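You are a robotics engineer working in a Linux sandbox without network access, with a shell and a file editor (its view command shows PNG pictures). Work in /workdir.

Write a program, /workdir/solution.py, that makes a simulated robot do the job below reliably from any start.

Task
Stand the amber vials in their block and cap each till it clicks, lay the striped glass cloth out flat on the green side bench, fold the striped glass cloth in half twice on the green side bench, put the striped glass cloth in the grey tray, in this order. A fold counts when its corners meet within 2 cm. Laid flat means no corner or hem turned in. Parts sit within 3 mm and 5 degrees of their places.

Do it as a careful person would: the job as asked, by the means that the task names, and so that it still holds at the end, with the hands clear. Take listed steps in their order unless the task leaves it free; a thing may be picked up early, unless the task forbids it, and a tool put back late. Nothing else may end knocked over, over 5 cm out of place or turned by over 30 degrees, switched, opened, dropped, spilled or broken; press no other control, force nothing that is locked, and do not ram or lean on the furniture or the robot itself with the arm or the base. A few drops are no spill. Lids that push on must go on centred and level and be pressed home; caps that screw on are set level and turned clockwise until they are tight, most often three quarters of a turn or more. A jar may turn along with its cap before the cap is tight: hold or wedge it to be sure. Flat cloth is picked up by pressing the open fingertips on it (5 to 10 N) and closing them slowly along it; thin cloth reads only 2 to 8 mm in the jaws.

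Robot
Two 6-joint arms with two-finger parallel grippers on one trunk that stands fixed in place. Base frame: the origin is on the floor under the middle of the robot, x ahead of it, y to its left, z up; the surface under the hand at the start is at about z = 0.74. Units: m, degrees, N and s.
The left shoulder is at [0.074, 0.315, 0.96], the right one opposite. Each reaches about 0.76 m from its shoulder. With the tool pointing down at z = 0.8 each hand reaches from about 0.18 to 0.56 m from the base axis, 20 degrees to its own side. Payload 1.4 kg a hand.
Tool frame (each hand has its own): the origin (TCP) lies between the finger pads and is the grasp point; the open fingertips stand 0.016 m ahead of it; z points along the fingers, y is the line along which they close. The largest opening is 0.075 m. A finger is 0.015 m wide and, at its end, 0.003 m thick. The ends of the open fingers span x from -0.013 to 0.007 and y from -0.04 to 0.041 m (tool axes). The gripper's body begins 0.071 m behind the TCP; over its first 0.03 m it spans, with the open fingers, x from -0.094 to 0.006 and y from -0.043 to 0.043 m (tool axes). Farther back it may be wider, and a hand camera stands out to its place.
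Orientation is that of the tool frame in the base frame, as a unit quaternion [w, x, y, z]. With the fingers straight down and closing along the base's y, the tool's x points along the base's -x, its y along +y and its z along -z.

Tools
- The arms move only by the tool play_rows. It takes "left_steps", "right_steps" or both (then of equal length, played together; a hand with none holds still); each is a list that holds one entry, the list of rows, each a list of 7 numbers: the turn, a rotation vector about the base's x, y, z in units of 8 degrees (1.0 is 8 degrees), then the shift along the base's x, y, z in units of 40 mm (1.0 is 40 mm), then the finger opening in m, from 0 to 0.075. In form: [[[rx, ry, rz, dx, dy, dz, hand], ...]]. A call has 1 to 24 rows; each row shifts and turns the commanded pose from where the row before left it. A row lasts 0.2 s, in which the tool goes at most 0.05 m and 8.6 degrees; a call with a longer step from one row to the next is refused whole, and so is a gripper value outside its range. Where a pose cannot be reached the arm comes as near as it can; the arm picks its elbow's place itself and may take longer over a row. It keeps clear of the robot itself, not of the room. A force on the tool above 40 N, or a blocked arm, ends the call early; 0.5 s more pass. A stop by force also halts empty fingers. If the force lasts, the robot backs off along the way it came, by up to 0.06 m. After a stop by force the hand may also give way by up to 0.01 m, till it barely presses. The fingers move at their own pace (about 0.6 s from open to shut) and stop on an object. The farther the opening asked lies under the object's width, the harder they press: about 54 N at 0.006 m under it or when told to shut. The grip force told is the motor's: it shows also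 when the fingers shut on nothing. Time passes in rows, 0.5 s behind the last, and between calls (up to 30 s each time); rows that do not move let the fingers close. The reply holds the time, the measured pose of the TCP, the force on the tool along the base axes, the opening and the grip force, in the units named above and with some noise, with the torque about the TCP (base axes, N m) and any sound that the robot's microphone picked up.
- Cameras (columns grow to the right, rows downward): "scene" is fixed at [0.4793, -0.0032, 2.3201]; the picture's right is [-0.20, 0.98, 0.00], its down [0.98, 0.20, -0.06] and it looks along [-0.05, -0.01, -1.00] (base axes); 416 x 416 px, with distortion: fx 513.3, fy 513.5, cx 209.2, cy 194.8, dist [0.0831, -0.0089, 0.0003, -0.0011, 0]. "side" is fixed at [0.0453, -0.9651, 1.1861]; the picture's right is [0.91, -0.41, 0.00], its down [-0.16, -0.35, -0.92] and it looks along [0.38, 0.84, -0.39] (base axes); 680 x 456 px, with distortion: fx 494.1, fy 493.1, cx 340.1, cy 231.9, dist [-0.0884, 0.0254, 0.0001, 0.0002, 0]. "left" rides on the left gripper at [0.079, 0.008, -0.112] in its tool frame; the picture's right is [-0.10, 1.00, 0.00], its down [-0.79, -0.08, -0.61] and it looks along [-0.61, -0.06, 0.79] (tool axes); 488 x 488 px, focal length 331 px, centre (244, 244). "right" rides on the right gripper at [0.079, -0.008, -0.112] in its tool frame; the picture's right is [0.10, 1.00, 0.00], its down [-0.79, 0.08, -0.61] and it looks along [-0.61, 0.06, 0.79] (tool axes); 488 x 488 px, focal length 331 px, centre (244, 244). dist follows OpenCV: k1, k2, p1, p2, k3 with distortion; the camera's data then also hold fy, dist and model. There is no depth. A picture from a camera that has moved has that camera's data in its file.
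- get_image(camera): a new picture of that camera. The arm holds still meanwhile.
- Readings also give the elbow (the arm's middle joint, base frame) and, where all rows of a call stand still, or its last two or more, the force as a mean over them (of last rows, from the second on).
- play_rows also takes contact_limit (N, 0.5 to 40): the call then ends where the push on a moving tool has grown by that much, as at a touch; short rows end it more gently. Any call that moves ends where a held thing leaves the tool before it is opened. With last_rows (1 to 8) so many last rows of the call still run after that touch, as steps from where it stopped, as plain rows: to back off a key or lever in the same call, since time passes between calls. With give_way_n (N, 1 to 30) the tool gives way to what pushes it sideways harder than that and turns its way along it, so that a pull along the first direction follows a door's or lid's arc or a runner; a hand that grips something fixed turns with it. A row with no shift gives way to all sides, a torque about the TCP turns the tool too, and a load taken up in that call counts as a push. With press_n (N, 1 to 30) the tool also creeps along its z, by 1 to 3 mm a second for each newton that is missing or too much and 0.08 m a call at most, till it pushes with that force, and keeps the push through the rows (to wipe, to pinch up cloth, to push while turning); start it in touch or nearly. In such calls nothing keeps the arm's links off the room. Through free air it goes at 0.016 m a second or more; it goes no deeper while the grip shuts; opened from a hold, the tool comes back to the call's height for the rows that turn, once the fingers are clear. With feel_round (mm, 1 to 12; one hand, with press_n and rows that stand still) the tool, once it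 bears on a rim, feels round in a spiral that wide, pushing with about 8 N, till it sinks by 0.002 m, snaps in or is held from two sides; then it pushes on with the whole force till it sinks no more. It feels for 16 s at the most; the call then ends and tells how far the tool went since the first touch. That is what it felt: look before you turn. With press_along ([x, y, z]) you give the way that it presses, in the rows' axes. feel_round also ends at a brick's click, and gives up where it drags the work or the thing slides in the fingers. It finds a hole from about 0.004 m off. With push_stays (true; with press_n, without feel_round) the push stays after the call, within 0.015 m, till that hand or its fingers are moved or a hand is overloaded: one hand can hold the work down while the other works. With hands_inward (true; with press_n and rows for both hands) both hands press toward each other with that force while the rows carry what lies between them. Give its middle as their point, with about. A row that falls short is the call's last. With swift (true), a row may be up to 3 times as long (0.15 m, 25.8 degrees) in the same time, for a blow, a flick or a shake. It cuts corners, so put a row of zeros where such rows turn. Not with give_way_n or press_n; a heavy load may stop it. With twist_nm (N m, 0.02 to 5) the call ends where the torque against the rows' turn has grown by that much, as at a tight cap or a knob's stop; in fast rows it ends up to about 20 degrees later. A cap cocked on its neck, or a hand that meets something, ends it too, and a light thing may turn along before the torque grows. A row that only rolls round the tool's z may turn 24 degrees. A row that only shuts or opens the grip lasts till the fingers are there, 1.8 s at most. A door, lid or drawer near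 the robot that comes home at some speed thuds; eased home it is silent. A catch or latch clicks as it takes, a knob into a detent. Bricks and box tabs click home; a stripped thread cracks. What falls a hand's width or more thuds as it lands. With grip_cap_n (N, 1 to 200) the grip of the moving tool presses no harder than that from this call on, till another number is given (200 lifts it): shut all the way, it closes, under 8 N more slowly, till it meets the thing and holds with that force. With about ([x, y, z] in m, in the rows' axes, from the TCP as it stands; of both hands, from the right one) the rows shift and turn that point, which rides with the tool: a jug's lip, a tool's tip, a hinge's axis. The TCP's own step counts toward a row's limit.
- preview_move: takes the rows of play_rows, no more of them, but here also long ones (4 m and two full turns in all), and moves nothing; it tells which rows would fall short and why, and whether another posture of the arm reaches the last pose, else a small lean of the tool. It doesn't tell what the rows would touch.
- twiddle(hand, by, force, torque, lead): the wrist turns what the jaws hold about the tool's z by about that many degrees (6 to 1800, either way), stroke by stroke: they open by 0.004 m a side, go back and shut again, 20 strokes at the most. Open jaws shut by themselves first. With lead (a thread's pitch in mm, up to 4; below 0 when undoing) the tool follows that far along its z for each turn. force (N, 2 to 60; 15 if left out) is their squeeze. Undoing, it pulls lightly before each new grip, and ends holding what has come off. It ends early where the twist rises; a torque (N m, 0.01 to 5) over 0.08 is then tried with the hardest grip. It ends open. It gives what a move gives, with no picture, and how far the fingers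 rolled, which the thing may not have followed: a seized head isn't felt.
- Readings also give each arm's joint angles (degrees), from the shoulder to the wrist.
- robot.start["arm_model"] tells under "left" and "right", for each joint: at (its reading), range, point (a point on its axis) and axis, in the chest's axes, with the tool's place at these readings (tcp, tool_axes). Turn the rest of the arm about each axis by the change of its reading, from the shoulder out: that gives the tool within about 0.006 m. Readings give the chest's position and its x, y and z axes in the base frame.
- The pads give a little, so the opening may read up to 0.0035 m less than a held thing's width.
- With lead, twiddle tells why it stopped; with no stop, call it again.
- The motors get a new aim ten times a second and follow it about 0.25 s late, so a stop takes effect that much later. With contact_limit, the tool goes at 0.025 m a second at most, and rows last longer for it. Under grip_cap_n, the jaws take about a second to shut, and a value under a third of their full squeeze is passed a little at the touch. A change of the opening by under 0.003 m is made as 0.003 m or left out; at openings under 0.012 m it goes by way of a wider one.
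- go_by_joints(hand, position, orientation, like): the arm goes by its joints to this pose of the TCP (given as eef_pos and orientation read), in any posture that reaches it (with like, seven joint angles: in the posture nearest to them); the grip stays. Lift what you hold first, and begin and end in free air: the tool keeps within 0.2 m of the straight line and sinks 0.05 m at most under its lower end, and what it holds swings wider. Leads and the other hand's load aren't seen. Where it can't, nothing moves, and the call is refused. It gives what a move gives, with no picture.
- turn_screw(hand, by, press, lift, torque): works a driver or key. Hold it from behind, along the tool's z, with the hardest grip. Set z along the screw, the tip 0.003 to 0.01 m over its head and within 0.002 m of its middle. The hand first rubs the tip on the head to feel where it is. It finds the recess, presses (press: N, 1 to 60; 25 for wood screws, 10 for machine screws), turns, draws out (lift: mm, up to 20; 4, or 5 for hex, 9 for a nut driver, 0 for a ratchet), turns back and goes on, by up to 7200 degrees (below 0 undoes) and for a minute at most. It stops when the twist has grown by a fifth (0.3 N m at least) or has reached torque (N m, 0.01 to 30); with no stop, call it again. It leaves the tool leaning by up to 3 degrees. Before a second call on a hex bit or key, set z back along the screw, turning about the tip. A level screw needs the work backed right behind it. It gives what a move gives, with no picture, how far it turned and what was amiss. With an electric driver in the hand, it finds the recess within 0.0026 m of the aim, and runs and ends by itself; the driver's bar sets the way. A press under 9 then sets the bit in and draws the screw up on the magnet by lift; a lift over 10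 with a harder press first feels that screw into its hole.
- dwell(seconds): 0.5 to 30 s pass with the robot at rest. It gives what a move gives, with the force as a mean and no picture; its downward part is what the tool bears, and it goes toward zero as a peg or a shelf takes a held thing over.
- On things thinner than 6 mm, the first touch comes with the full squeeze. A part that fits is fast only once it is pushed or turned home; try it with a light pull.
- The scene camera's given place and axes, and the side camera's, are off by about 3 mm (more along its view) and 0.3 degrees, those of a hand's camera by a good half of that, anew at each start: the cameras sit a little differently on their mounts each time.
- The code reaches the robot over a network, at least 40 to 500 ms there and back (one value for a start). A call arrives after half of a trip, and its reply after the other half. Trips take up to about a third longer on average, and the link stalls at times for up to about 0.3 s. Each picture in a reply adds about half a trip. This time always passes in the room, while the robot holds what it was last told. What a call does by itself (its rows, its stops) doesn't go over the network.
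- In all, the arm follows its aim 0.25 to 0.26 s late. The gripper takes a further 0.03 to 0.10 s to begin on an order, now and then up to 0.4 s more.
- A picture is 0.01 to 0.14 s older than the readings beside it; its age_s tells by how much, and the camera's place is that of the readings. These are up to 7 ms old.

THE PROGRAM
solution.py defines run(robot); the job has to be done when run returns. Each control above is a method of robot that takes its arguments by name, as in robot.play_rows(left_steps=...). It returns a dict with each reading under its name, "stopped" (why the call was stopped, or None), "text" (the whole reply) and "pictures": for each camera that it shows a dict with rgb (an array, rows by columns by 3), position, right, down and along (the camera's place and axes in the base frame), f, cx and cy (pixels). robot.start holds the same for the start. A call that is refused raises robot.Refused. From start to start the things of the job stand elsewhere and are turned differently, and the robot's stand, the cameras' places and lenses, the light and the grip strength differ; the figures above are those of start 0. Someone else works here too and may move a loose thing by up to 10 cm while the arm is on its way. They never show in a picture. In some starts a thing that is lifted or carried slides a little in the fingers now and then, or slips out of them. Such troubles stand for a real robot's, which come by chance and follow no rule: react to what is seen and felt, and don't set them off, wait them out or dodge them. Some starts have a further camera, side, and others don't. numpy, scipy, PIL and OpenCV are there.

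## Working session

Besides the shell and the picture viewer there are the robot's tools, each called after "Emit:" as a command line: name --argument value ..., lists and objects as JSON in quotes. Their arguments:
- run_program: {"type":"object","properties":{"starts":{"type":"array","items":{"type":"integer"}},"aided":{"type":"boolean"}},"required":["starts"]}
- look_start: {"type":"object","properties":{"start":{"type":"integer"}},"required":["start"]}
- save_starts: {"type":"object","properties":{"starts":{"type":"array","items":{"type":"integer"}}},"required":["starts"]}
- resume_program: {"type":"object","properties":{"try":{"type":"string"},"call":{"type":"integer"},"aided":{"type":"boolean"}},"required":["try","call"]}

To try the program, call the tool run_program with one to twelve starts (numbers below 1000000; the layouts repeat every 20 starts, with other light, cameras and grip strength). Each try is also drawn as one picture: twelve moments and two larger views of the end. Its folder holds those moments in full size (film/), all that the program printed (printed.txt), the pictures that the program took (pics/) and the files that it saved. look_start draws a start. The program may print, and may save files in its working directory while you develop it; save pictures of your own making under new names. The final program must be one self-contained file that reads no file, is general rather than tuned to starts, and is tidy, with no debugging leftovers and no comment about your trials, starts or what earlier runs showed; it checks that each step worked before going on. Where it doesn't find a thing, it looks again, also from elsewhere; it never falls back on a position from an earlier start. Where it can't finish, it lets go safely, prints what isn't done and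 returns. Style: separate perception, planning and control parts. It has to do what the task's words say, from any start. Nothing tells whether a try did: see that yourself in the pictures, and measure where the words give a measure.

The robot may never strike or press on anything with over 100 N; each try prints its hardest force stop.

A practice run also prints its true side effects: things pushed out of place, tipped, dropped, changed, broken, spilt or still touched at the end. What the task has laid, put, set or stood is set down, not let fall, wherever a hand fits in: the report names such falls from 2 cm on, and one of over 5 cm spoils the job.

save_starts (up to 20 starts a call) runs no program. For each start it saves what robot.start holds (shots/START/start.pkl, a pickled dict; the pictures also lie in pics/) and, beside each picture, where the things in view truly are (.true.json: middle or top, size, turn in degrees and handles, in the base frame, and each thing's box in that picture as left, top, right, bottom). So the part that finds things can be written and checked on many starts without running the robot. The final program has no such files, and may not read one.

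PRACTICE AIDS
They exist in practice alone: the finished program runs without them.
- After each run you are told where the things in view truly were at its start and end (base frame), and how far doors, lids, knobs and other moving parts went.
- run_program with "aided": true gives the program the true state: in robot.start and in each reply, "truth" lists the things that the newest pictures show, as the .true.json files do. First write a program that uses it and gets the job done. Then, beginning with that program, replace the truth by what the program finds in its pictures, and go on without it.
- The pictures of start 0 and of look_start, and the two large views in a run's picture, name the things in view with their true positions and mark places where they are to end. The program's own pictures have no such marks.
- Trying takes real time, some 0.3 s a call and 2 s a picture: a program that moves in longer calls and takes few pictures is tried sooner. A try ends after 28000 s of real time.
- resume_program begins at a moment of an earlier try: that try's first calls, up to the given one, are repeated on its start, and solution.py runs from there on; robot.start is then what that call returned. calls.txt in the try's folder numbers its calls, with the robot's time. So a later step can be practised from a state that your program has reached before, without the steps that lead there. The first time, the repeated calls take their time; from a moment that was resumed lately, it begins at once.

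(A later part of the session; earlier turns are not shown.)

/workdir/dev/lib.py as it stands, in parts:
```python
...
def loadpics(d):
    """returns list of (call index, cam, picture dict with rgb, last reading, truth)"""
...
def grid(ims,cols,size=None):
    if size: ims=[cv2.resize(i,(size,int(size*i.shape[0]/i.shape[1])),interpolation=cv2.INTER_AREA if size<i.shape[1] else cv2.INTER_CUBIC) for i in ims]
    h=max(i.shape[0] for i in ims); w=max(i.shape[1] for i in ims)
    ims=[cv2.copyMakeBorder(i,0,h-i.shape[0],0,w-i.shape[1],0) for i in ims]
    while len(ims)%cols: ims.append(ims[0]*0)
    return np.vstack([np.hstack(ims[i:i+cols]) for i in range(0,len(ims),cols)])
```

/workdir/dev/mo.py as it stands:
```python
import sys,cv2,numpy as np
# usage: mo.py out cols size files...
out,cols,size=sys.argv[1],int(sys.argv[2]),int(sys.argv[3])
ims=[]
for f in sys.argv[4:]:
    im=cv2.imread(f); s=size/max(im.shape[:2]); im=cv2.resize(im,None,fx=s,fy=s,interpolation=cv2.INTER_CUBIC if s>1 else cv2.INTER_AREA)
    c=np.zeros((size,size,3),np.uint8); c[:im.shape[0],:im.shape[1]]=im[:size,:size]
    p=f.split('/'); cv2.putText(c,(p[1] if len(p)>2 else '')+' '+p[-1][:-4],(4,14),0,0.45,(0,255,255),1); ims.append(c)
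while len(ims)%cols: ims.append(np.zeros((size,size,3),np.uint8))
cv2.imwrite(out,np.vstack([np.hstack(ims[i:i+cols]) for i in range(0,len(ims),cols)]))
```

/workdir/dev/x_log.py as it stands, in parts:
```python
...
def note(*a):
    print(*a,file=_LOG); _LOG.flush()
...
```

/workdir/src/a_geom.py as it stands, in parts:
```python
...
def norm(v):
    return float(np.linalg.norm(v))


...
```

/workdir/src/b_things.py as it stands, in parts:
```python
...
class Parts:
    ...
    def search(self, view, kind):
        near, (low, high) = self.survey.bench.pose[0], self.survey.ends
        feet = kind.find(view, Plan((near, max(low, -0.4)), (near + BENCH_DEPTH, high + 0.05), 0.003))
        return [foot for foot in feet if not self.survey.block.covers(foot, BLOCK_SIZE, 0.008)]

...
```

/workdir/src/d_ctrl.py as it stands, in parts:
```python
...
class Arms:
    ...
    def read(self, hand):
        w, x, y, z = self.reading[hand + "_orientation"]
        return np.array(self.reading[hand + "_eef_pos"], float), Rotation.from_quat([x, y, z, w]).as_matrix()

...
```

View /workdir/dev/m0.png

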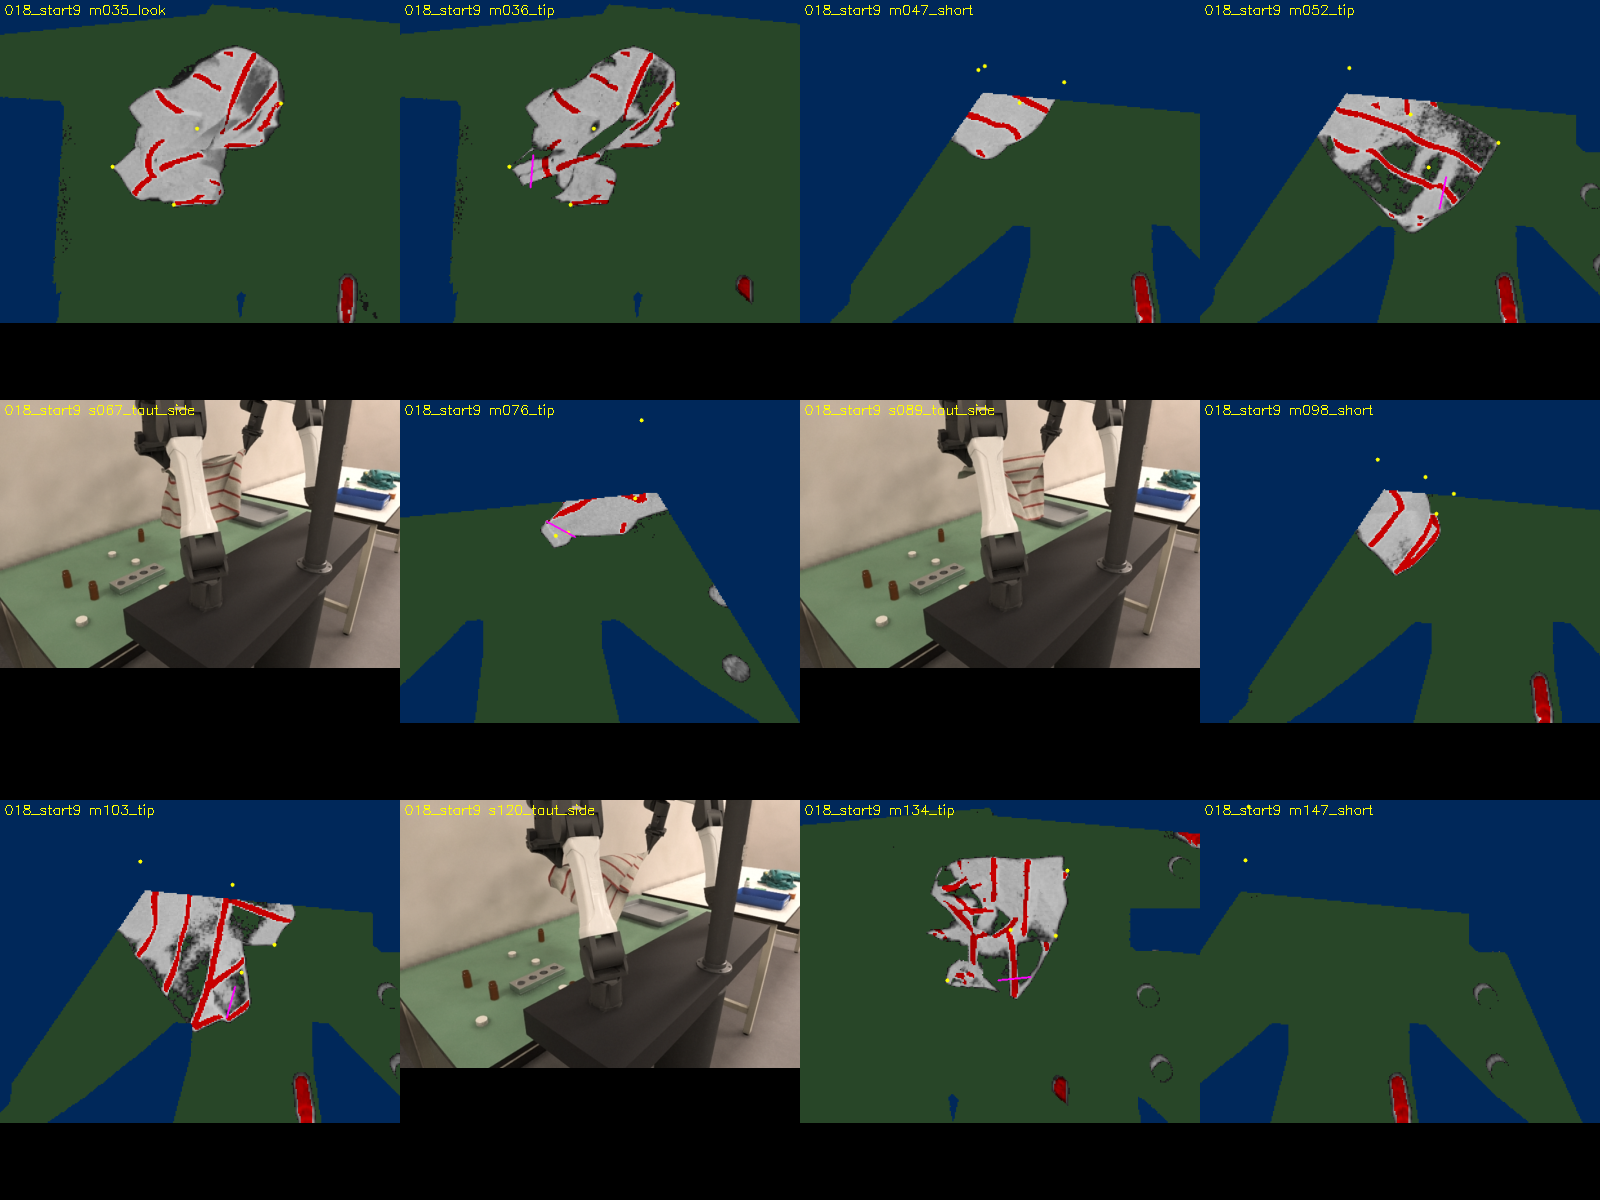

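```bash
cd /workdir; cat dev/e10.py | head -70; python3 - <<'E'
import pickle,numpy as np
np.set_printoptions(precision=3,suppress=True,linewidth=200)
L=pickle.load(open('runs/018_start9/log.pkl','rb'))
for n in range(38,54):
    name,k,r=L[n]
    rows=len((k.get('right_steps') or k.get('left_steps') or [[]])[0])
    print(n,name,rows,r.get('t'),r.get('right_eef_pos'),r.get('right_orientation'),r.get('right_opening'),r.get('left_eef_pos'))
E
```

```text
exec(open('/workdir/dev/x_cloth.py').read())
def go(R):
    x=X(R); F=x.F; A=x.A; M=x.M
    c=x.corners('start'); m=np.array(R.thing('cloth')[0]['centre'])
    p=at_height(c[3]+.025*unit(at_height(m-c[3],0)),.74)
    F.pinch({'left':vec(*p,M['left'].radial(p))}); x.tail('left'); c=x.corners('tail',['side'])
    i=int(np.argmin(c[:,1])); p=at_height(c[i]+.025*unit(at_height(F.tip('left')-c[i],0)),.74)
    F.pinch({'right':vec(*p,M['right'].radial(p))}); x.corners('diag')
    z0={'left':0,'right':0}
    F.carry(x.both(x.xn+.2,1.05,.42,hd=z0)); w=x.stretch(x.xn+.2,1.05,.42,.58); x.corners('stretched',['side'])
    F.carry(x.both(x.xn+.33,1.03,w),x.both(x.xn+.02,.80,w)); 
    F.carry({'right':vec(x.xn+.02,x.yc-.22,.76,0)}); F.release('right'); x.home('right'); c=x.corners('triangle')
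    a=int(np.argmin([norm(q-F.tip('left')) for q in c])); b=3-a; p=inward(c,b)
    F.pinch({'right':vec(*p,M['right'].radial(p))})
    F.carry(x.both(x.xn+.18,1.1,.33,hd=z0)); w=x.stretch(x.xn+.18,1.1,.33,.48); x.corners('stretched',['side'])
    F.carry(x.both(x.xn+.0,1.08,w),x.both(x.xn+.0,1.04,w),x.both(x.xn+.33,.765,w)); F.release(*HANDS); c=x.overview('pass1')
    hd={0:(0,0),1:(-90,90),2:(-45,45),3:(45,-45)}[VAR%4]; d=.02; wide=.03 if VAR>=4 else .04
    ids=sorted([(a+2)%4,(b+2)%4],key=lambda i:-c[i,1]); P={h:vec(*inward(c,i,d),t) for h,i,t in zip(('left','right'),ids,hd)}
    F.pinch(P,wide); x.corners('pinched',HANDS); w=norm(P['left'][:2]-P['right'][:2])
    F.carry(x.both(x.xn+.18,1.08,w-.05)); w=x.stretch(x.xn+.18,1.08,w-.05,.48)
    F.carry(x.both(x.xn+.38,1.07,w)); x.corners('hang',['side'])
    F.carry(x.both(x.xn+.38,1.045,w),x.both(x.xn+.10,.80,w),x.both(x.xn+.02,.752,w)); x.corners('laid',HANDS); F.release(*HANDS); c=x.overview('pass2')
    P={h:vec(*inward(c,i,d),t) for h,i,t in zip(('left','right'),ids,hd)}
    F.pinch(P,wide)
    F.carry(x.both(x.xn+.18,1.08,w),x.both(x.xn+.0,1.08,w)); x.corners('hang',['side'])
    F.carry(x.both(x.xn+.0,1.045,w),x.both(x.xn+.185,.885,w)); c=x.corners('half',['side','left'])
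    low=sorted(set(range(4))-set(ids),key=lambda i:-c[i,1])
    T={h:vec(*(at_height(c[i],.755)+(.02,-k*(abs(c[low[0],1]-c[low[1],1])-w)/2,0)),F.heading[h]) for h,i,k in zip(('left','right'),low,(1,-1))}
    F.carry({h:t+(.07,0,.06,0) for h,t in T.items()},T,speed=.1); x.corners('met',HANDS); F.release(*HANDS); c=x.overview('fold1')
    p=at_height(c.mean(0)+(.08,0,0),.74); h='left' if p[1]>0 else 'right'; k=1 if h=='left' else -1
    x.home(); F.pinch({h:vec(*p,0)}); F.carry({h:vec(*p[:2],1.02,0)}); x.corners('mid',['side',h])
    F.carry({h:vec(p[0],p[1]-k*.1,1.0,0)},{h:vec(p[0],p[1]-k*.1,.975,0)},{h:vec(p[0],p[1]+k*.09,.80,0)},{h:vec(p[0],p[1]+k*.17,.755,0)}); x.corners('laid',[h]); F.release(h); x.overview('fold2')
38 play_rows 2 42.7 [0.4582, -0.2989, 0.7699] [0.006, 0.737, 0.676, -0.016] 0.0599 [0.2128, 0.4667, 0.9981]
39 play_rows 3 44.0 [0.4579, -0.298, 0.7558] [0.009, 0.735, 0.678, -0.013] 0.0599 [0.2128, 0.4667, 0.9982]
40 play_rows 3 45.3 [0.4576, -0.2986, 0.7554] [0.009, 0.734, 0.679, -0.013] 0.0599 [0.2128, 0.4668, 0.9982]
41 play_rows 11 50.0 [0.4553, -0.2963, 0.7553] [0.002, 0.733, 0.681, -0.012] 0.0025 [0.2129, 0.4669, 0.9984]
42 play_rows 2 51.0 [0.4546, -0.2968, 0.7705] [0.004, 0.734, 0.679, -0.015] 0.0025 [0.213, 0.4668, 0.9984]
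43 play_rows 1 51.9 [0.4551, -0.2974, 0.7709] [0.005, 0.735, 0.678, -0.014] 0.0025 [0.2135, 0.4656, 1.0016]
44 play_rows 23 57.4 [0.4586, -0.0993, 1.2254] [0.393, 0.05, 0.894, 0.209] 0.0023 [0.2138, 0.4658, 1.002]
45 play_rows 22 62.4 [0.2787, -0.2288, 1.0247] [0.009, -0.308, 0.951, -0.016] 0.0023 [0.2139, 0.466, 1.0024]
46 play_rows 12 65.5 [0.2785, -0.229, 1.0245] [0.008, -0.308, 0.951, -0.016] 0.0023 [0.373, -0.0371, 0.9685]
47 get_image 0 None None None None None
48 play_rows 12 68.9 [0.2784, -0.229, 1.0243] [0.007, -0.308, 0.951, -0.016] 0.0023 [0.2133, 0.4686, 1.0008]
49 play_rows 18 73.3 [0.4627, -0.0061, 1.2639] [0.538, -0.246, 0.788, 0.167] 0.0023 [0.2135, 0.469, 1.0009]
50 play_rows 18 77.6 [0.2803, -0.2277, 0.8922] [0.0, -0.309, 0.951, -0.016] 0.0023 [0.2136, 0.4691, 1.0011]
51 play_rows 12 80.7 [0.28, -0.2279, 0.8921] [-0.001, -0.309, 0.951, -0.016] 0.0023 [0.3739, -0.0376, 0.9683]
52 get_image 0 None None None None None
53 play_rows 13 84.3 [0.2799, -0.228, 0.8921] [-0.001, -0.309, 0.951, -0.016] 0.0023 [0.4861, -0.0676, 0.8112]
```

```bash
cd /workdir; cat dev/x_cloth.py | cut -c1-220; grep -E "^(start|tail|diag|stretched|triangle|pass1)" runs/016_start4/note.txt runs/016_start24/note.txt | cut -c1-220
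```

```text
import os
START=int(os.getcwd().split('start')[-1].split('_')[0]); VAR=START//20
def ticket():
    for k in range(999):
        try: os.mkdir('/workdir/dev/tickets/%d'%k); note('ticket',k); return k
        except FileExistsError: pass
def workplace(R,src=None):
    if src is None or R.start['t']<0.5:
        W=Workplace(R); W.calibrate(); S=W.survey
        C=dict(start=R.log[0][2],errors={h:W.models[h].errors for h in HANDS},marks=[m.pose for m in (S.bench,S.block,S.tray)],ends=S.ends)
    else:
        C=pickle.load(open('/workdir/runs/%s_start%d/cal.pkl'%(src,START),'rb')); R.start=C['start']; W=Workplace(R); S=W.survey=Survey(W.models); S.ends=C['ends']
        for m,p in zip((S.bench,S.block,S.tray),C['marks']): m.put(p)
        A=W.arms; A.reading=R.dwell(seconds=.5)
        for h in HANDS: W.models[h].errors[:]=C['errors'][h]; A.jaws[h]=A.opening(h) if A.opening(h)>.01 else 0.0
        A.relax(*HANDS)
    pickle.dump(C,open('cal.pkl','wb')); return W
class X:
    def __init__(s,R,src=None):
        s.R=R; s.W=W=workplace(R,src); s.A=W.arms; s.F=Fingertips(s.A); s.M=W.models
        s.near=W.survey.bench.pose[0]
        t=W.survey.tray.placed(rectangle(TRAY_SIZE,0,.005,0)[0]); s.y0=t[t[:,0]<s.near+.38,1].max(); s.y1=W.survey.block.pose[1]-.086
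        s.yc=s.y0+.265; s.xn=max(s.near+.03,.25)
        if min(s.A.jaws.values())>0: s.home()
    def home(s,*hands):
        s.F.carry({h:vec(*(s.M[h].base+.25*direction(25*np.sign(s.M[h].base[1]))[:2]),.93,0) for h in hands or HANDS},speed=.22,jaws=OPEN)
    def corners(s,tag='',cams=()):
        s.R.get_image(camera='scene'); c=s.R.thing('cloth'); C=np.array(c[0]['own_corners'])
        note(tag,'#',s.R.n,'t',s.A.reading['t'],str(np.round(C*1e3).astype(int).tolist()).replace(' ',''),c[0]['lies_open'],'top',c[0]['top_z'],[s.A.opening(h) for h in HANDS])
        for k in cams:
            if k in s.R.start['pictures']: s.snap(k,tag)
        return C
    def snap(s,k,tag):
        cv2.imwrite('s%03d_%s_%s.png'%(s.R.n,tag,k),s.R.get_image(camera=k)['pictures'][k]['rgb'][:,:,::-1])
    def overview(s,tag):
        s.A.through([{h:gaze(s.M[h],vec(s.xn+.14,s.yc,.74),.45,0,20,125) for h in HANDS}],speed=.22); s.A.hold({h:OPEN for h in HANDS})
        V=[s.A.picture(h) for h in HANDS]; C=s.corners(tag)
        plan=Plan((s.near-.03,s.yc-.33),(s.near+.47,s.yc+.33),.0012); acc=0; wt=0
        for v in V:
            px=plan.pixels(v,.742).astype(np.float32); w=cv2.remap(cv2.distanceTransform(np.pad(v.clear,1).astype(np.uint8),cv2.DIST_L2,3)[1:-1,1:-1],px[...,0],px[...,1],cv2.INTER_LINEAR)[...,None]**2+1e-6
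            acc=acc+w*cv2.remap(v.rgb[:,:,::-1].copy(),px[...,0],px[...,1],cv2.INTER_CUBIC); wt=wt+w
        im=(acc/wt).astype(np.uint8)
        for k,p in enumerate(C):
            i,j=plan.index(p).astype(int); cv2.circle(im,(int(j),int(i)),4,(0,255,255),1)
        cv2.imwrite('o%03d_%s.png'%(s.R.n,tag),im); return C
    def both(s,x,z,w,y=None,hd=None):
        y=s.yc if y is None else y
        return {h:vec(x,y+k*w/2,z,s.F.heading[h] if hd is None else hd[h]) for h,k in (('left',1),('right',-1))}
    def stretch(s,x,z,w,most):
        while w<most:
            w+=.02; s.F.carry(s.both(x,z,w)); sep=s.F.tip('left')[1]-s.F.tip('right')[1]
            if sep<w-.014: break
        note('  taut',w,sep); s.F.carry(s.both(x,z,sep+.002)); return sep+.002
    def tail(s,h):
        k=1 if h=='left' else -1; p=s.F.place(h); x=s.xn+.17; hd=0
        s.F.carry({h:vec(x,s.yc+k*.0,1.0,hd)},{h:vec(x,s.yc-k*.05,1.3,hd)},speed=.2)
        s.F.carry({h:vec(x,s.yc+k*.12,1.12,hd)},{h:vec(x,s.yc+k*.26,1.0,hd)},speed=.15)
    def unpinch(s,places,wide,press=4):
        A=s.A; poses={h:pinch_pose(s.M[h],p[:3]+.02*UP,p[3]) for h,p in places.items()}
        s.F.carry({h:p+(0,0,.015,0) for h,p in places.items()},speed=.08)
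        A.through([{h:(p-.021*UP,R) for h,(p,R) in poses.items()}],speed=.04)
        A.push({h:-(press-np.clip(A.force(h)[2],0,press))*UP for h in places},rows=2)
        A.send({h:[(*A.told[h],o) for o in np.r_[np.linspace(0,wide,7)[1:],wide]] for h in places})
        A.through([poses],speed=.06)
def inward(c,i,d=0.02):
    return at_height(c[i]+d*unit(at_height(c[(i+1)%4]-c[i],0))+d*unit(at_height(c[(i-1)%4]-c[i],0)),.74)
runs/016_start4/note.txt:start # 29 t 36.5 [[581, -15, 741], [501, -100, 746], [477, 11, 805], [438, 166, 745]] 0.25 top 0.805 [0.0751, 0.0751]
runs/016_start4/note.txt:tail # 39 t 58.2 [[382, -82, 741], [498, -67, 741], [421, 42, 741], [421, 159, 1000]] 0.26 top 1.0 [0.001, 0.0751]
runs/016_start4/note.txt:diag # 48 t 71.9 [[383, -76, 751], [498, -67, 741], [421, 42, 742], [420, 160, 999]] 0.25 top 0.999 [0.001, 0.0024]
runs/016_start4/note.txt:stretched # 52 t 78.2 [[462, -298, 1042], [521, -348, 853], [413, 57, 741], [438, 113, 1047]] 0.14 top 1.082 [0.001, 0.0024]
runs/016_start4/note.txt:triangle # 59 t 90.0 [[216, -315, 728], [534, -351, 757], [480, 81, 741], [292, 103, 801]] 0.89 top 0.803 [0.001, 0.0748]
runs/016_start4/note.txt:stretched # 74 t 114.2 [[430, -305, 1094], [485, -359, 866], [439, 88, 765], [427, 118, 1097]] 0.12 top 1.128 [0.001, 0.0024]
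runs/016_start4/note.txt:pass1 # 83 t 128.8 [[575, -301, 745], [385, -338, 741], [278, 87, 741], [606, 150, 752]] 0.9 top 0.768 [0.0745, 0.0751]
runs/016_start24/note.txt:start # 29 t 30.4 [[581, -15, 741], [501, -100, 746], [477, 11, 805], [438, 166, 745]] 0.25 top 0.805 [0.0751, 0.0751]
runs/016_start24/note.txt:tail # 39 t 49.8 [[581, -16, 741], [501, -100, 746], [478, 12, 801], [436, 175, 749]] 0.26 top 0.803 [0.0, 0.0751]
runs/016_start24/note.txt:diag # 47 t 66.6 [[586, -15, 741], [509, -112, 741], [476, -5, 791], [436, 175, 749]] 0.27 top 0.803 [0.0, 0.0]
runs/016_start24/note.txt:stretched # 58 t 78.7 [[586, -15, 741], [509, -112, 741], [476, -5, 791], [436, 175, 749]] 0.27 top 0.803 [0.0, 0.0]
runs/016_start24/note.txt:triangle # 65 t 89.2 [[586, -15, 741], [509, -112, 741], [476, -5, 791], [436, 175, 749]] 0.27 top 0.803 [0.0, 0.0751]
runs/016_start24/note.txt:stretched # 84 t 115.3 [[391, -373, 1052], [416, -360, 944], [412, -336, 747], [532, -186, 748]] 0.19 top 1.118 [0.0, 0.0031]
runs/016_start24/note.txt:pass1 # 93 t 133.1 [[583, -386, 767], [429, -338, 780], [443, -327, 742], [533, -276, 746]] 0.21 top 0.792 [0.0751, 0.0751]
```

```bash
cd /workdir; cat > dev/t_tail.py <<'E'
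import re,sys,glob,numpy as np,json
for f in sorted(glob.glob(sys.argv[1]+'*/note.txt')):
    L=open(f).read().split('\n'); out=[]
    for i,l in enumerate(L):
        if l.startswith('  tail'):
            m=re.search(r'(\[\[.*\]\])',L[i+1]); C=np.array(json.loads(m.group(1))); top=float(re.search(r'top (\S+)',L[i+1]).group(1))
            h=np.argmax(C[:,2]); held=C[h,2]/1e3>top-.05
            out.append('%s/%s%d'%(l.split()[1][1:],'c' if held else '-',np.linalg.norm(C[h]-C[(h+2)%4])))
    print(f.split('/')[1][9:],' '.join(out))
E
python3 dev/t_tail.py runs/018
```

```text
18 .234/c292 .000/c310 .307/c268 .239/c368
21 .214/c337 .230/c314 .235/c276 .206/c353 .153/-277 .291/-278 .176/-256 .207/c377 .156/c289 .315/c261 .197/-251 .000/c313 .300/c264 .000/-184 .237/-80 .263/c366
29 .151/-266 .306/-268 .286/c381 .000/-267 .276/c257 .297/c418 .209/c316 .134/c302 .283/c284 .194/c278 .000/c203 .254/c84
38 .263/-375 .273/c355
49 .000/-276 .315/-294 .303/c354 .166/c269 .324/c275 .273/c393
50 .107/c260 .291/c214 .308/c418 .215/c308 .208/c334 .192/c301 .000/-216 .253/-261 .192/c321 .219/c325
58 .259/-349 .203/c355 .148/-263 .367/-333 .261/c359
64 .000/-265 .349/-236 .275/c385 .160/c285 .297/c308 .214/c340 .152/c275 .326/c278 .147/-305 .304/-274 .253/c254 .000/-269 .304/-273 .285/c359
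69 .191/c279 .133/-250 .243/-199 .233/c342 .199/c306 .000/c93 .152/c95 .177/c97 .000/-158 .227/-95 .265/c362 .281/c371 .125/c289 .290/c255 .239/c340
78 .281/c409 .223/c323 .000/c266 .282/c222 .129/c278 .297/c225 .317/c396 .249/c378 .000/-203 .282/-213 .000/c304 .343/c290
85 .251/c343 .000/c269 .274/c222 .210/c304 .000/c316 .303/c301 .229/c343 .000/c311 .332/c265 .133/-239 .290/-282 .221/c324 .198/-306
9 .149/c276 .292/c237 .220/-249 .163/c310 .289/c288 .000/-216 .153/-100 .222/c159 .215/-263 .248/c369 .000/-266 .348/-231 .186/c303 .154/c291 .337/c295 .250/-295 .186/c295
```

```bash
cd /workdir; cat > dev/t_diag.py <<'E'
import re,sys,glob,numpy as np,json
fs=[]
for f in sorted(glob.glob(sys.argv[1]+'*/note.txt')):
    L=[l for l in open(f).read().split('\n')]; d=f[:-9]
    for i,l in enumerate(L):
        if l.startswith('  taut') and float(l.split()[2])>.545:
            t=[x for x in L[i+1:i+4] if x.startswith('T')]
            print(d[14:],l.split()[2],*[x[2:].replace('t None ','').split('d01')[0] for x in t[:2]],sep=' | ')
            n=int(t[0].split()[3]); g=sorted(glob.glob(d+'/s%03d_*'%(n-1)))+sorted(glob.glob(d+'/s%03d_*'%(n-2)))
            m=[x for x in sorted(glob.glob(d+'/m*.png')) if int(x.split('/')[-1][1:4])>n][:1]
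            pics=[x for x in sorted(glob.glob(d+'/pics/*.png')) if int(x.split('/')[-1][:3])>0]
            fs.append((g[:1],m))
print(fs)
E
python3 dev/t_diag.py runs/018; ls runs/018_start38/pics | head -40 | tr '\n' ' '; cat dev/rp.py
```

```text
18 | 0.559 | taut # 128 [[493,-303,1065],[480,-43,860],[476,277,1077],[516,-5,1041]] 0.18 top 1.077  | tip # 134 [[323,-290,818],[487,-55,757],[339,262,757],[512,93,749]] 0.47 top 0.824 
21 | 0.577 | taut # 398 [[440,95,879],[438,305,1068],[466,-150,1027],[440,-305,1079]] 0.22 top 1.089 
29 | 0.559 | taut # 93 [[429,-452,1082],[435,-239,829],[437,141,1062],[428,-54,933]] 0.17 top 1.082  | tip # 99 [[271,-424,741],[460,-233,748],[270,129,812],[328,-52,741]] 0.42 top 0.824 
29 | 0.557 | taut # 173 [[419,140,1075],[426,-40,871],[431,-450,1078],[406,-234,868]] 0.12 top 1.089  | tip # 179 [[255,126,832],[428,-16,741],[258,-390,755],[408,-224,741]] 0.5 top 0.842 
29 | 0.552 | taut # 245 [[435,147,1071],[404,-78,856],[440,-450,1064],[375,-243,947]] 0.18 top 1.083  | tip # 251 [[280,130,821],[436,-72,745],[237,-399,744],[327,-254,741]] 0.38 top 0.833 
38 | 0.575 | taut # 144 [[480,-300,1078],[493,-76,841],[492,313,1060],[479,94,843]] 0.13 top 1.079  | OUBLE the cloth was not found
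50 | 0.555 | taut # 104 [[437,547,1066],[422,363,853],[423,-49,1073],[381,130,889]] 0.14 top 1.077  | tip # 110 [[282,501,741],[426,347,741],[266,-35,825],[351,131,741]] 0.36 top 0.827 
58 | 0.556 | taut # 196 [[482,-285,1075],[465,-62,872],[493,302,1064],[472,82,935]] 0.18 top 1.081  | OUBLE the cloth was not found
64 | 0.559 | taut # 98 [[443,-372,1081],[403,-84,980],[441,237,1068],[443,13,854]] 0.15 top 1.082  | tip # 104 [[254,-341,743],[278,-79,741],[279,227,819],[435,9,745]] 0.35 top 0.832 
69 | 0.577 | taut # 360 [[442,-467,1072],[424,-241,913],[427,161,1077],[434,-72,877]] 0.16 top 1.089  | tip # 366 [[292,-405,759],[359,-243,752],[273,145,826],[417,-60,759]] 0.41 top 0.832 
[(['runs/018_start18/s127_taut_side.png'], ['runs/018_start18/m134_tip.png']), (['runs/018_start21/s397_taut_side.png'], ['runs/018_start21/m404_tip.png']), (['runs/018_start29/s092_taut_side.png'], ['runs/018_start29/m099_tip.png']), (['runs/018_start29/s172_taut_side.png'], ['runs/018_start29/m179_tip.png']), (['runs/018_start29/s244_taut_side.png'], ['runs/018_start29/m251_tip.png']), (['runs/018_start38/s143_taut_side.png'], ['runs/018_start38/m168_look.png']), (['runs/018_start50/s103_taut_side.png'], ['runs/018_start50/m110_tip.png']), (['runs/018_start58/s195_taut_side.png'], ['runs/018_start58/m221_look.png']), (['runs/018_start64/s097_taut_side.png'], ['runs/018_start64/m104_tip.png']), (['runs/018_start69/s359_taut_side.png'], ['runs/018_start69/m366_tip.png'])]
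000_left.json 000_left.png 000_right.json 000_right.png 000_scene.json 000_scene.png 000_side.json 000_side.png 002_left.json 002_left.png 003_right.json 003_right.png 004_scene.json 004_scene.png 005_side.json 005_side.png 007_left.json 007_left.png 008_right.json 008_right.png 011_left.json 011_left.png 012_right.json 012_right.png 014_left.json 014_left.png 015_right.json 015_right.png 018_left.json 018_left.png 019_right.json 019_right.png 021_left.json 021_left.png 022_right.json 022_right.png 025_left.json 025_left.png 026_right.json 026_right.png # replay helpers: W,R = replayed(rundir) gives a calibrated Workplace; R.view(n) gives the picture of call n
exec(open('/workdir/dev/lib.py').read())
for _f in sorted(glob.glob('/workdir/src/[a-e]_*.py')): exec(compile(open(_f).read(),_f,'exec'))
import time
QUIET=[True]
def note(*a):
    if not QUIET[0]: print(*a)
def dbg(*a,**k): pass
def truth_near(p): return ''
class Fake:
    class Refused(Exception): pass
    def __init__(s,d):
        s.d=d; s.L,P=loadpics(d); s.n=0; s.last={}; s.truths={}
        for i,c,p,last,t in P: s.L[i][2]['pictures'][c]=p; s.last[i]=last; s.truths[i]=t
        s.start=s.L[0][2]
    def __getattr__(s,name):
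        def f(**k):
            if name=='go_by_joints' and s.L[s.n+1][0]!=name: return s.L[s.n][2]
            s.n+=1; assert s.L[s.n][0]==name,(s.n,name,s.L[s.n][0]); return s.L[s.n][2]
        return f
    def view(s,n,models,**o):
        (c,p),=s.L[n][2]['pictures'].items()
        return HandView(p,models[c],s.last[n][c+'_opening'],**o) if c in HANDS else View(p)
    def views(s,models,cams=HANDS,first=1,**o):
        for n in range(first,len(s.L)):
            if s.L[n][0]=='get_image' and s.L[n][1]['camera'] in cams: yield n,s.view(n,models,**o)
def replayed(d,fresh=False):
    R=Fake(d); f=d+'/W.pkl'
    W=Workplace(R)
    if os.path.exists(f) and not fresh:
        W.arms.robot=None; st=pickle.load(open(f,'rb')); W.__dict__.update(st); W.arms.robot=R
    else:
        W.calibrate(); W.arms.robot=None; pickle.dump(W.__dict__,open(f,'wb')); W.arms.robot=R
    return W,R
def dots(im,px,col,r=1):
    for q in px: cv2.circle(im,tuple(int(round(a)) for a in np.clip(q,-99,1999)),r,col,-1)
```

```bash
cd /workdir; r=runs/018_start; python3 dev/mo.py dev/m0.png 4 400 ${r}18/s127_taut_side.png ${r}18/pics/134_*.png ${r}29/s092_taut_side.png ${r}29/pics/099_*.png ${r}29/s172_taut_side.png ${r}29/pics/179_*.png ${r}38/s143_taut_side.png ${r}38/pics/150_*.png ${r}50/s103_taut_side.png ${r}50/pics/110_*.png ${r}69/s359_taut_side.png ${r}69/pics/366_*.png
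```

```text
[ WARN:0@0.018] global loadsave.cpp:275 findDecoder imread_('runs/018_start18/pics/134_*.png'): can't open/read file: check file path/integrity
Traceback (most recent call last):
  File "/workdir/dev/mo.py", line 6, in <module>
    im=cv2.imread(f); s=size/max(im.shape[:2]); im=cv2.resize(im,None,fx=s,fy=s,interpolation=cv2.INTER_CUBIC if s>1 else cv2.INTER_AREA)
                                 ^^^^^^^^
AttributeError: 'NoneType' object has no attribute 'shape'
```

View /workdir/dev/m0.png

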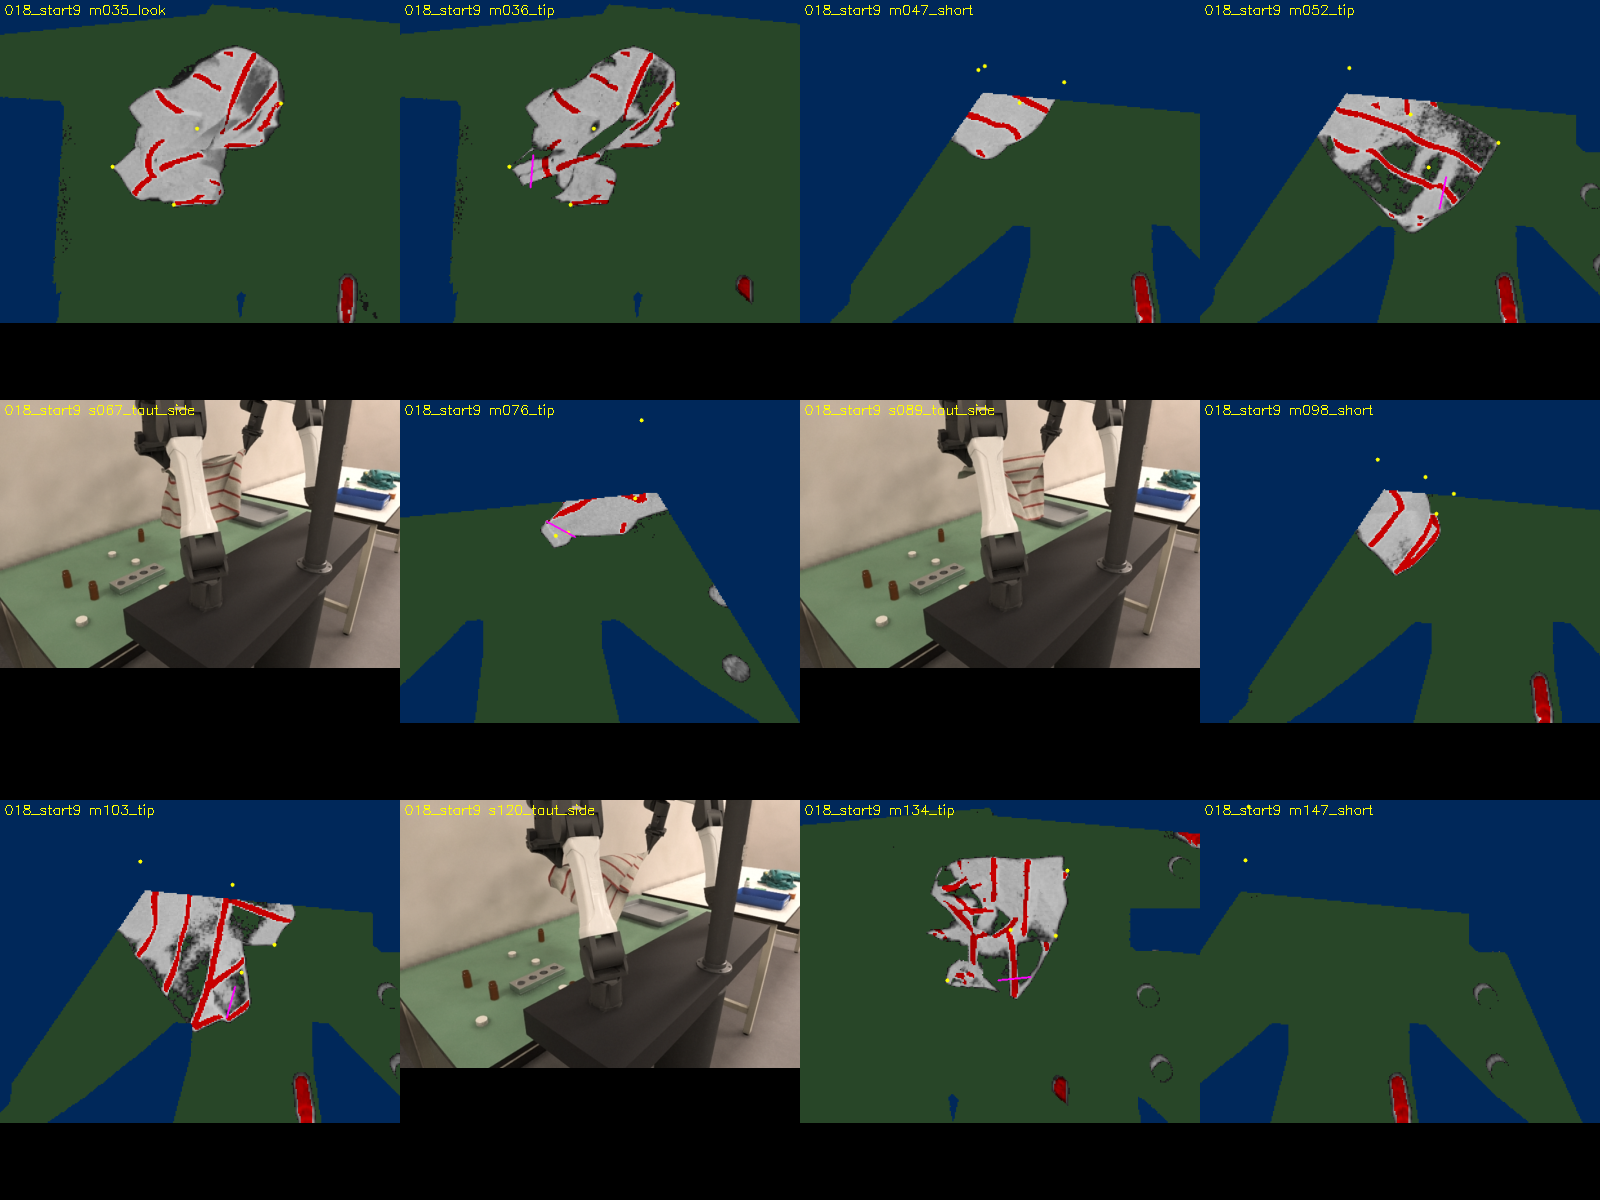

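```bash
cd /workdir; ls runs/018_start18/pics/*.png | sed 's/.*\///' | tr '\n' ' '; cat dev/lib.py | head -40
```

```text
000_left.png 000_right.png 000_scene.png 000_side.png 002_left.png 003_right.png 004_scene.png 005_side.png 007_left.png 008_right.png 011_left.png 012_right.png 014_left.png 015_right.png 018_left.png 019_right.png 021_left.png 022_right.png 025_left.png 026_right.png 028_left.png 029_right.png 033_right.png 047_right.png 049_left.png 050_right.png 052_left.png 053_right.png 070_right.png 088_side.png 099_left.png 106_left.png 123_side.png 132_right.png 155_side.png 162_left.png 177_side.png 186_left.png 187_right.png 190_left.png 191_right.png 203_left.png 204_right.png 206_left.png 207_right.png 224_side.png 233_left.png 234_right.png 236_left.png 237_right.png 253_left.png 254_right.png 256_left.png 257_right.png 262_left.png 263_right.png 273_side.png 281_left.png 282_right.png 284_left.png 285_right.png 291_side.png 300_left.png 301_side.png 303_left.png 304_side.png 308_left.png 309_right.png 312_left.png 313_right.png 315_right.png 324_right.png 337_side.png 338_right.png 340_side.png 341_right.png 346_right.png 347_side.png 348_right.png import pickle, glob, json, os, sys
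import numpy as np, cv2
np.set_printoptions(precision=3, suppress=True, linewidth=180)
def loadpics(d):
    """returns list of (call index, cam, picture dict with rgb, last reading, truth)"""
    L=pickle.load(open(d+'/log.pkl','rb'))
    files={c:sorted(glob.glob(f'{d}/pics/*_{c}.png'),key=lambda f:int(os.path.basename(f).split('_')[0])) for c in ['scene','left','right','side']}
    cnt={c:0 for c in files}; out=[]; last=L[0][2]
    for i,(n,k,r) in enumerate(L):
        if 'left_eef_pos' in r: last=r
        for c,p in r.get('pictures',{}).items():
            p=dict(p); f=files[c][cnt[c]] if cnt[c]<len(files[c]) else None; cnt[c]+=1
            if 'rgb' not in p:
                if f is None: continue
                p['rgb']=cv2.imread(f)[:,:,::-1].copy()
            p['file']=f
            out.append((i,c,p,last,r.get('truth')))
    return L,out
def grid(ims,cols,size=None):
    if size: ims=[cv2.resize(i,(size,int(size*i.shape[0]/i.shape[1])),interpolation=cv2.INTER_AREA if size<i.shape[1] else cv2.INTER_CUBIC) for i in ims]
    h=max(i.shape[0] for i in ims); w=max(i.shape[1] for i in ims)
    ims=[cv2.copyMakeBorder(i,0,h-i.shape[0],0,w-i.shape[1],0) for i in ims]
    while len(ims)%cols: ims.append(ims[0]*0)
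    return np.vstack([np.hstack(ims[i:i+cols]) for i in range(0,len(ims),cols)])
```

```bash
cd /workdir; cat > dev/pic.py <<'E'
# pic.py RUN cols size start:n[:cam] ... -> dev/m0.png (last picture at or before logged call n), true corners marked
exec(open('/workdir/dev/lib.py').read())
run,cols,size=sys.argv[1],int(sys.argv[2]),int(sys.argv[3]); ims=[]; cache={}
for a in sys.argv[4:]:
    s,n,*cam=a.split(':')
    if s not in cache: cache[s]=loadpics('/workdir/runs/%s_start%s'%(run,s))
    i,c,p,last,t=[x for x in cache[s][1] if x[0]<=int(n) and (not cam or x[1]==cam[0])][-1]
    im=p['rgb'][:,:,::-1].copy(); k=size/max(im.shape[:2]); im=cv2.resize(im,None,fx=k,fy=k,interpolation=cv2.INTER_AREA)
    cv2.putText(im,'%s:%d %s'%(s,i,c),(4,14),0,.45,(0,255,255),1); ims.append(im)
cv2.imwrite('/workdir/dev/m0.png',grid(ims,cols))
E
python3 dev/pic.py 018 4 380 18:128 18:134 29:93 29:99 29:173 29:179 38:144 38:150 50:104 50:110 69:360 69:366
```

```text
(no output)
```

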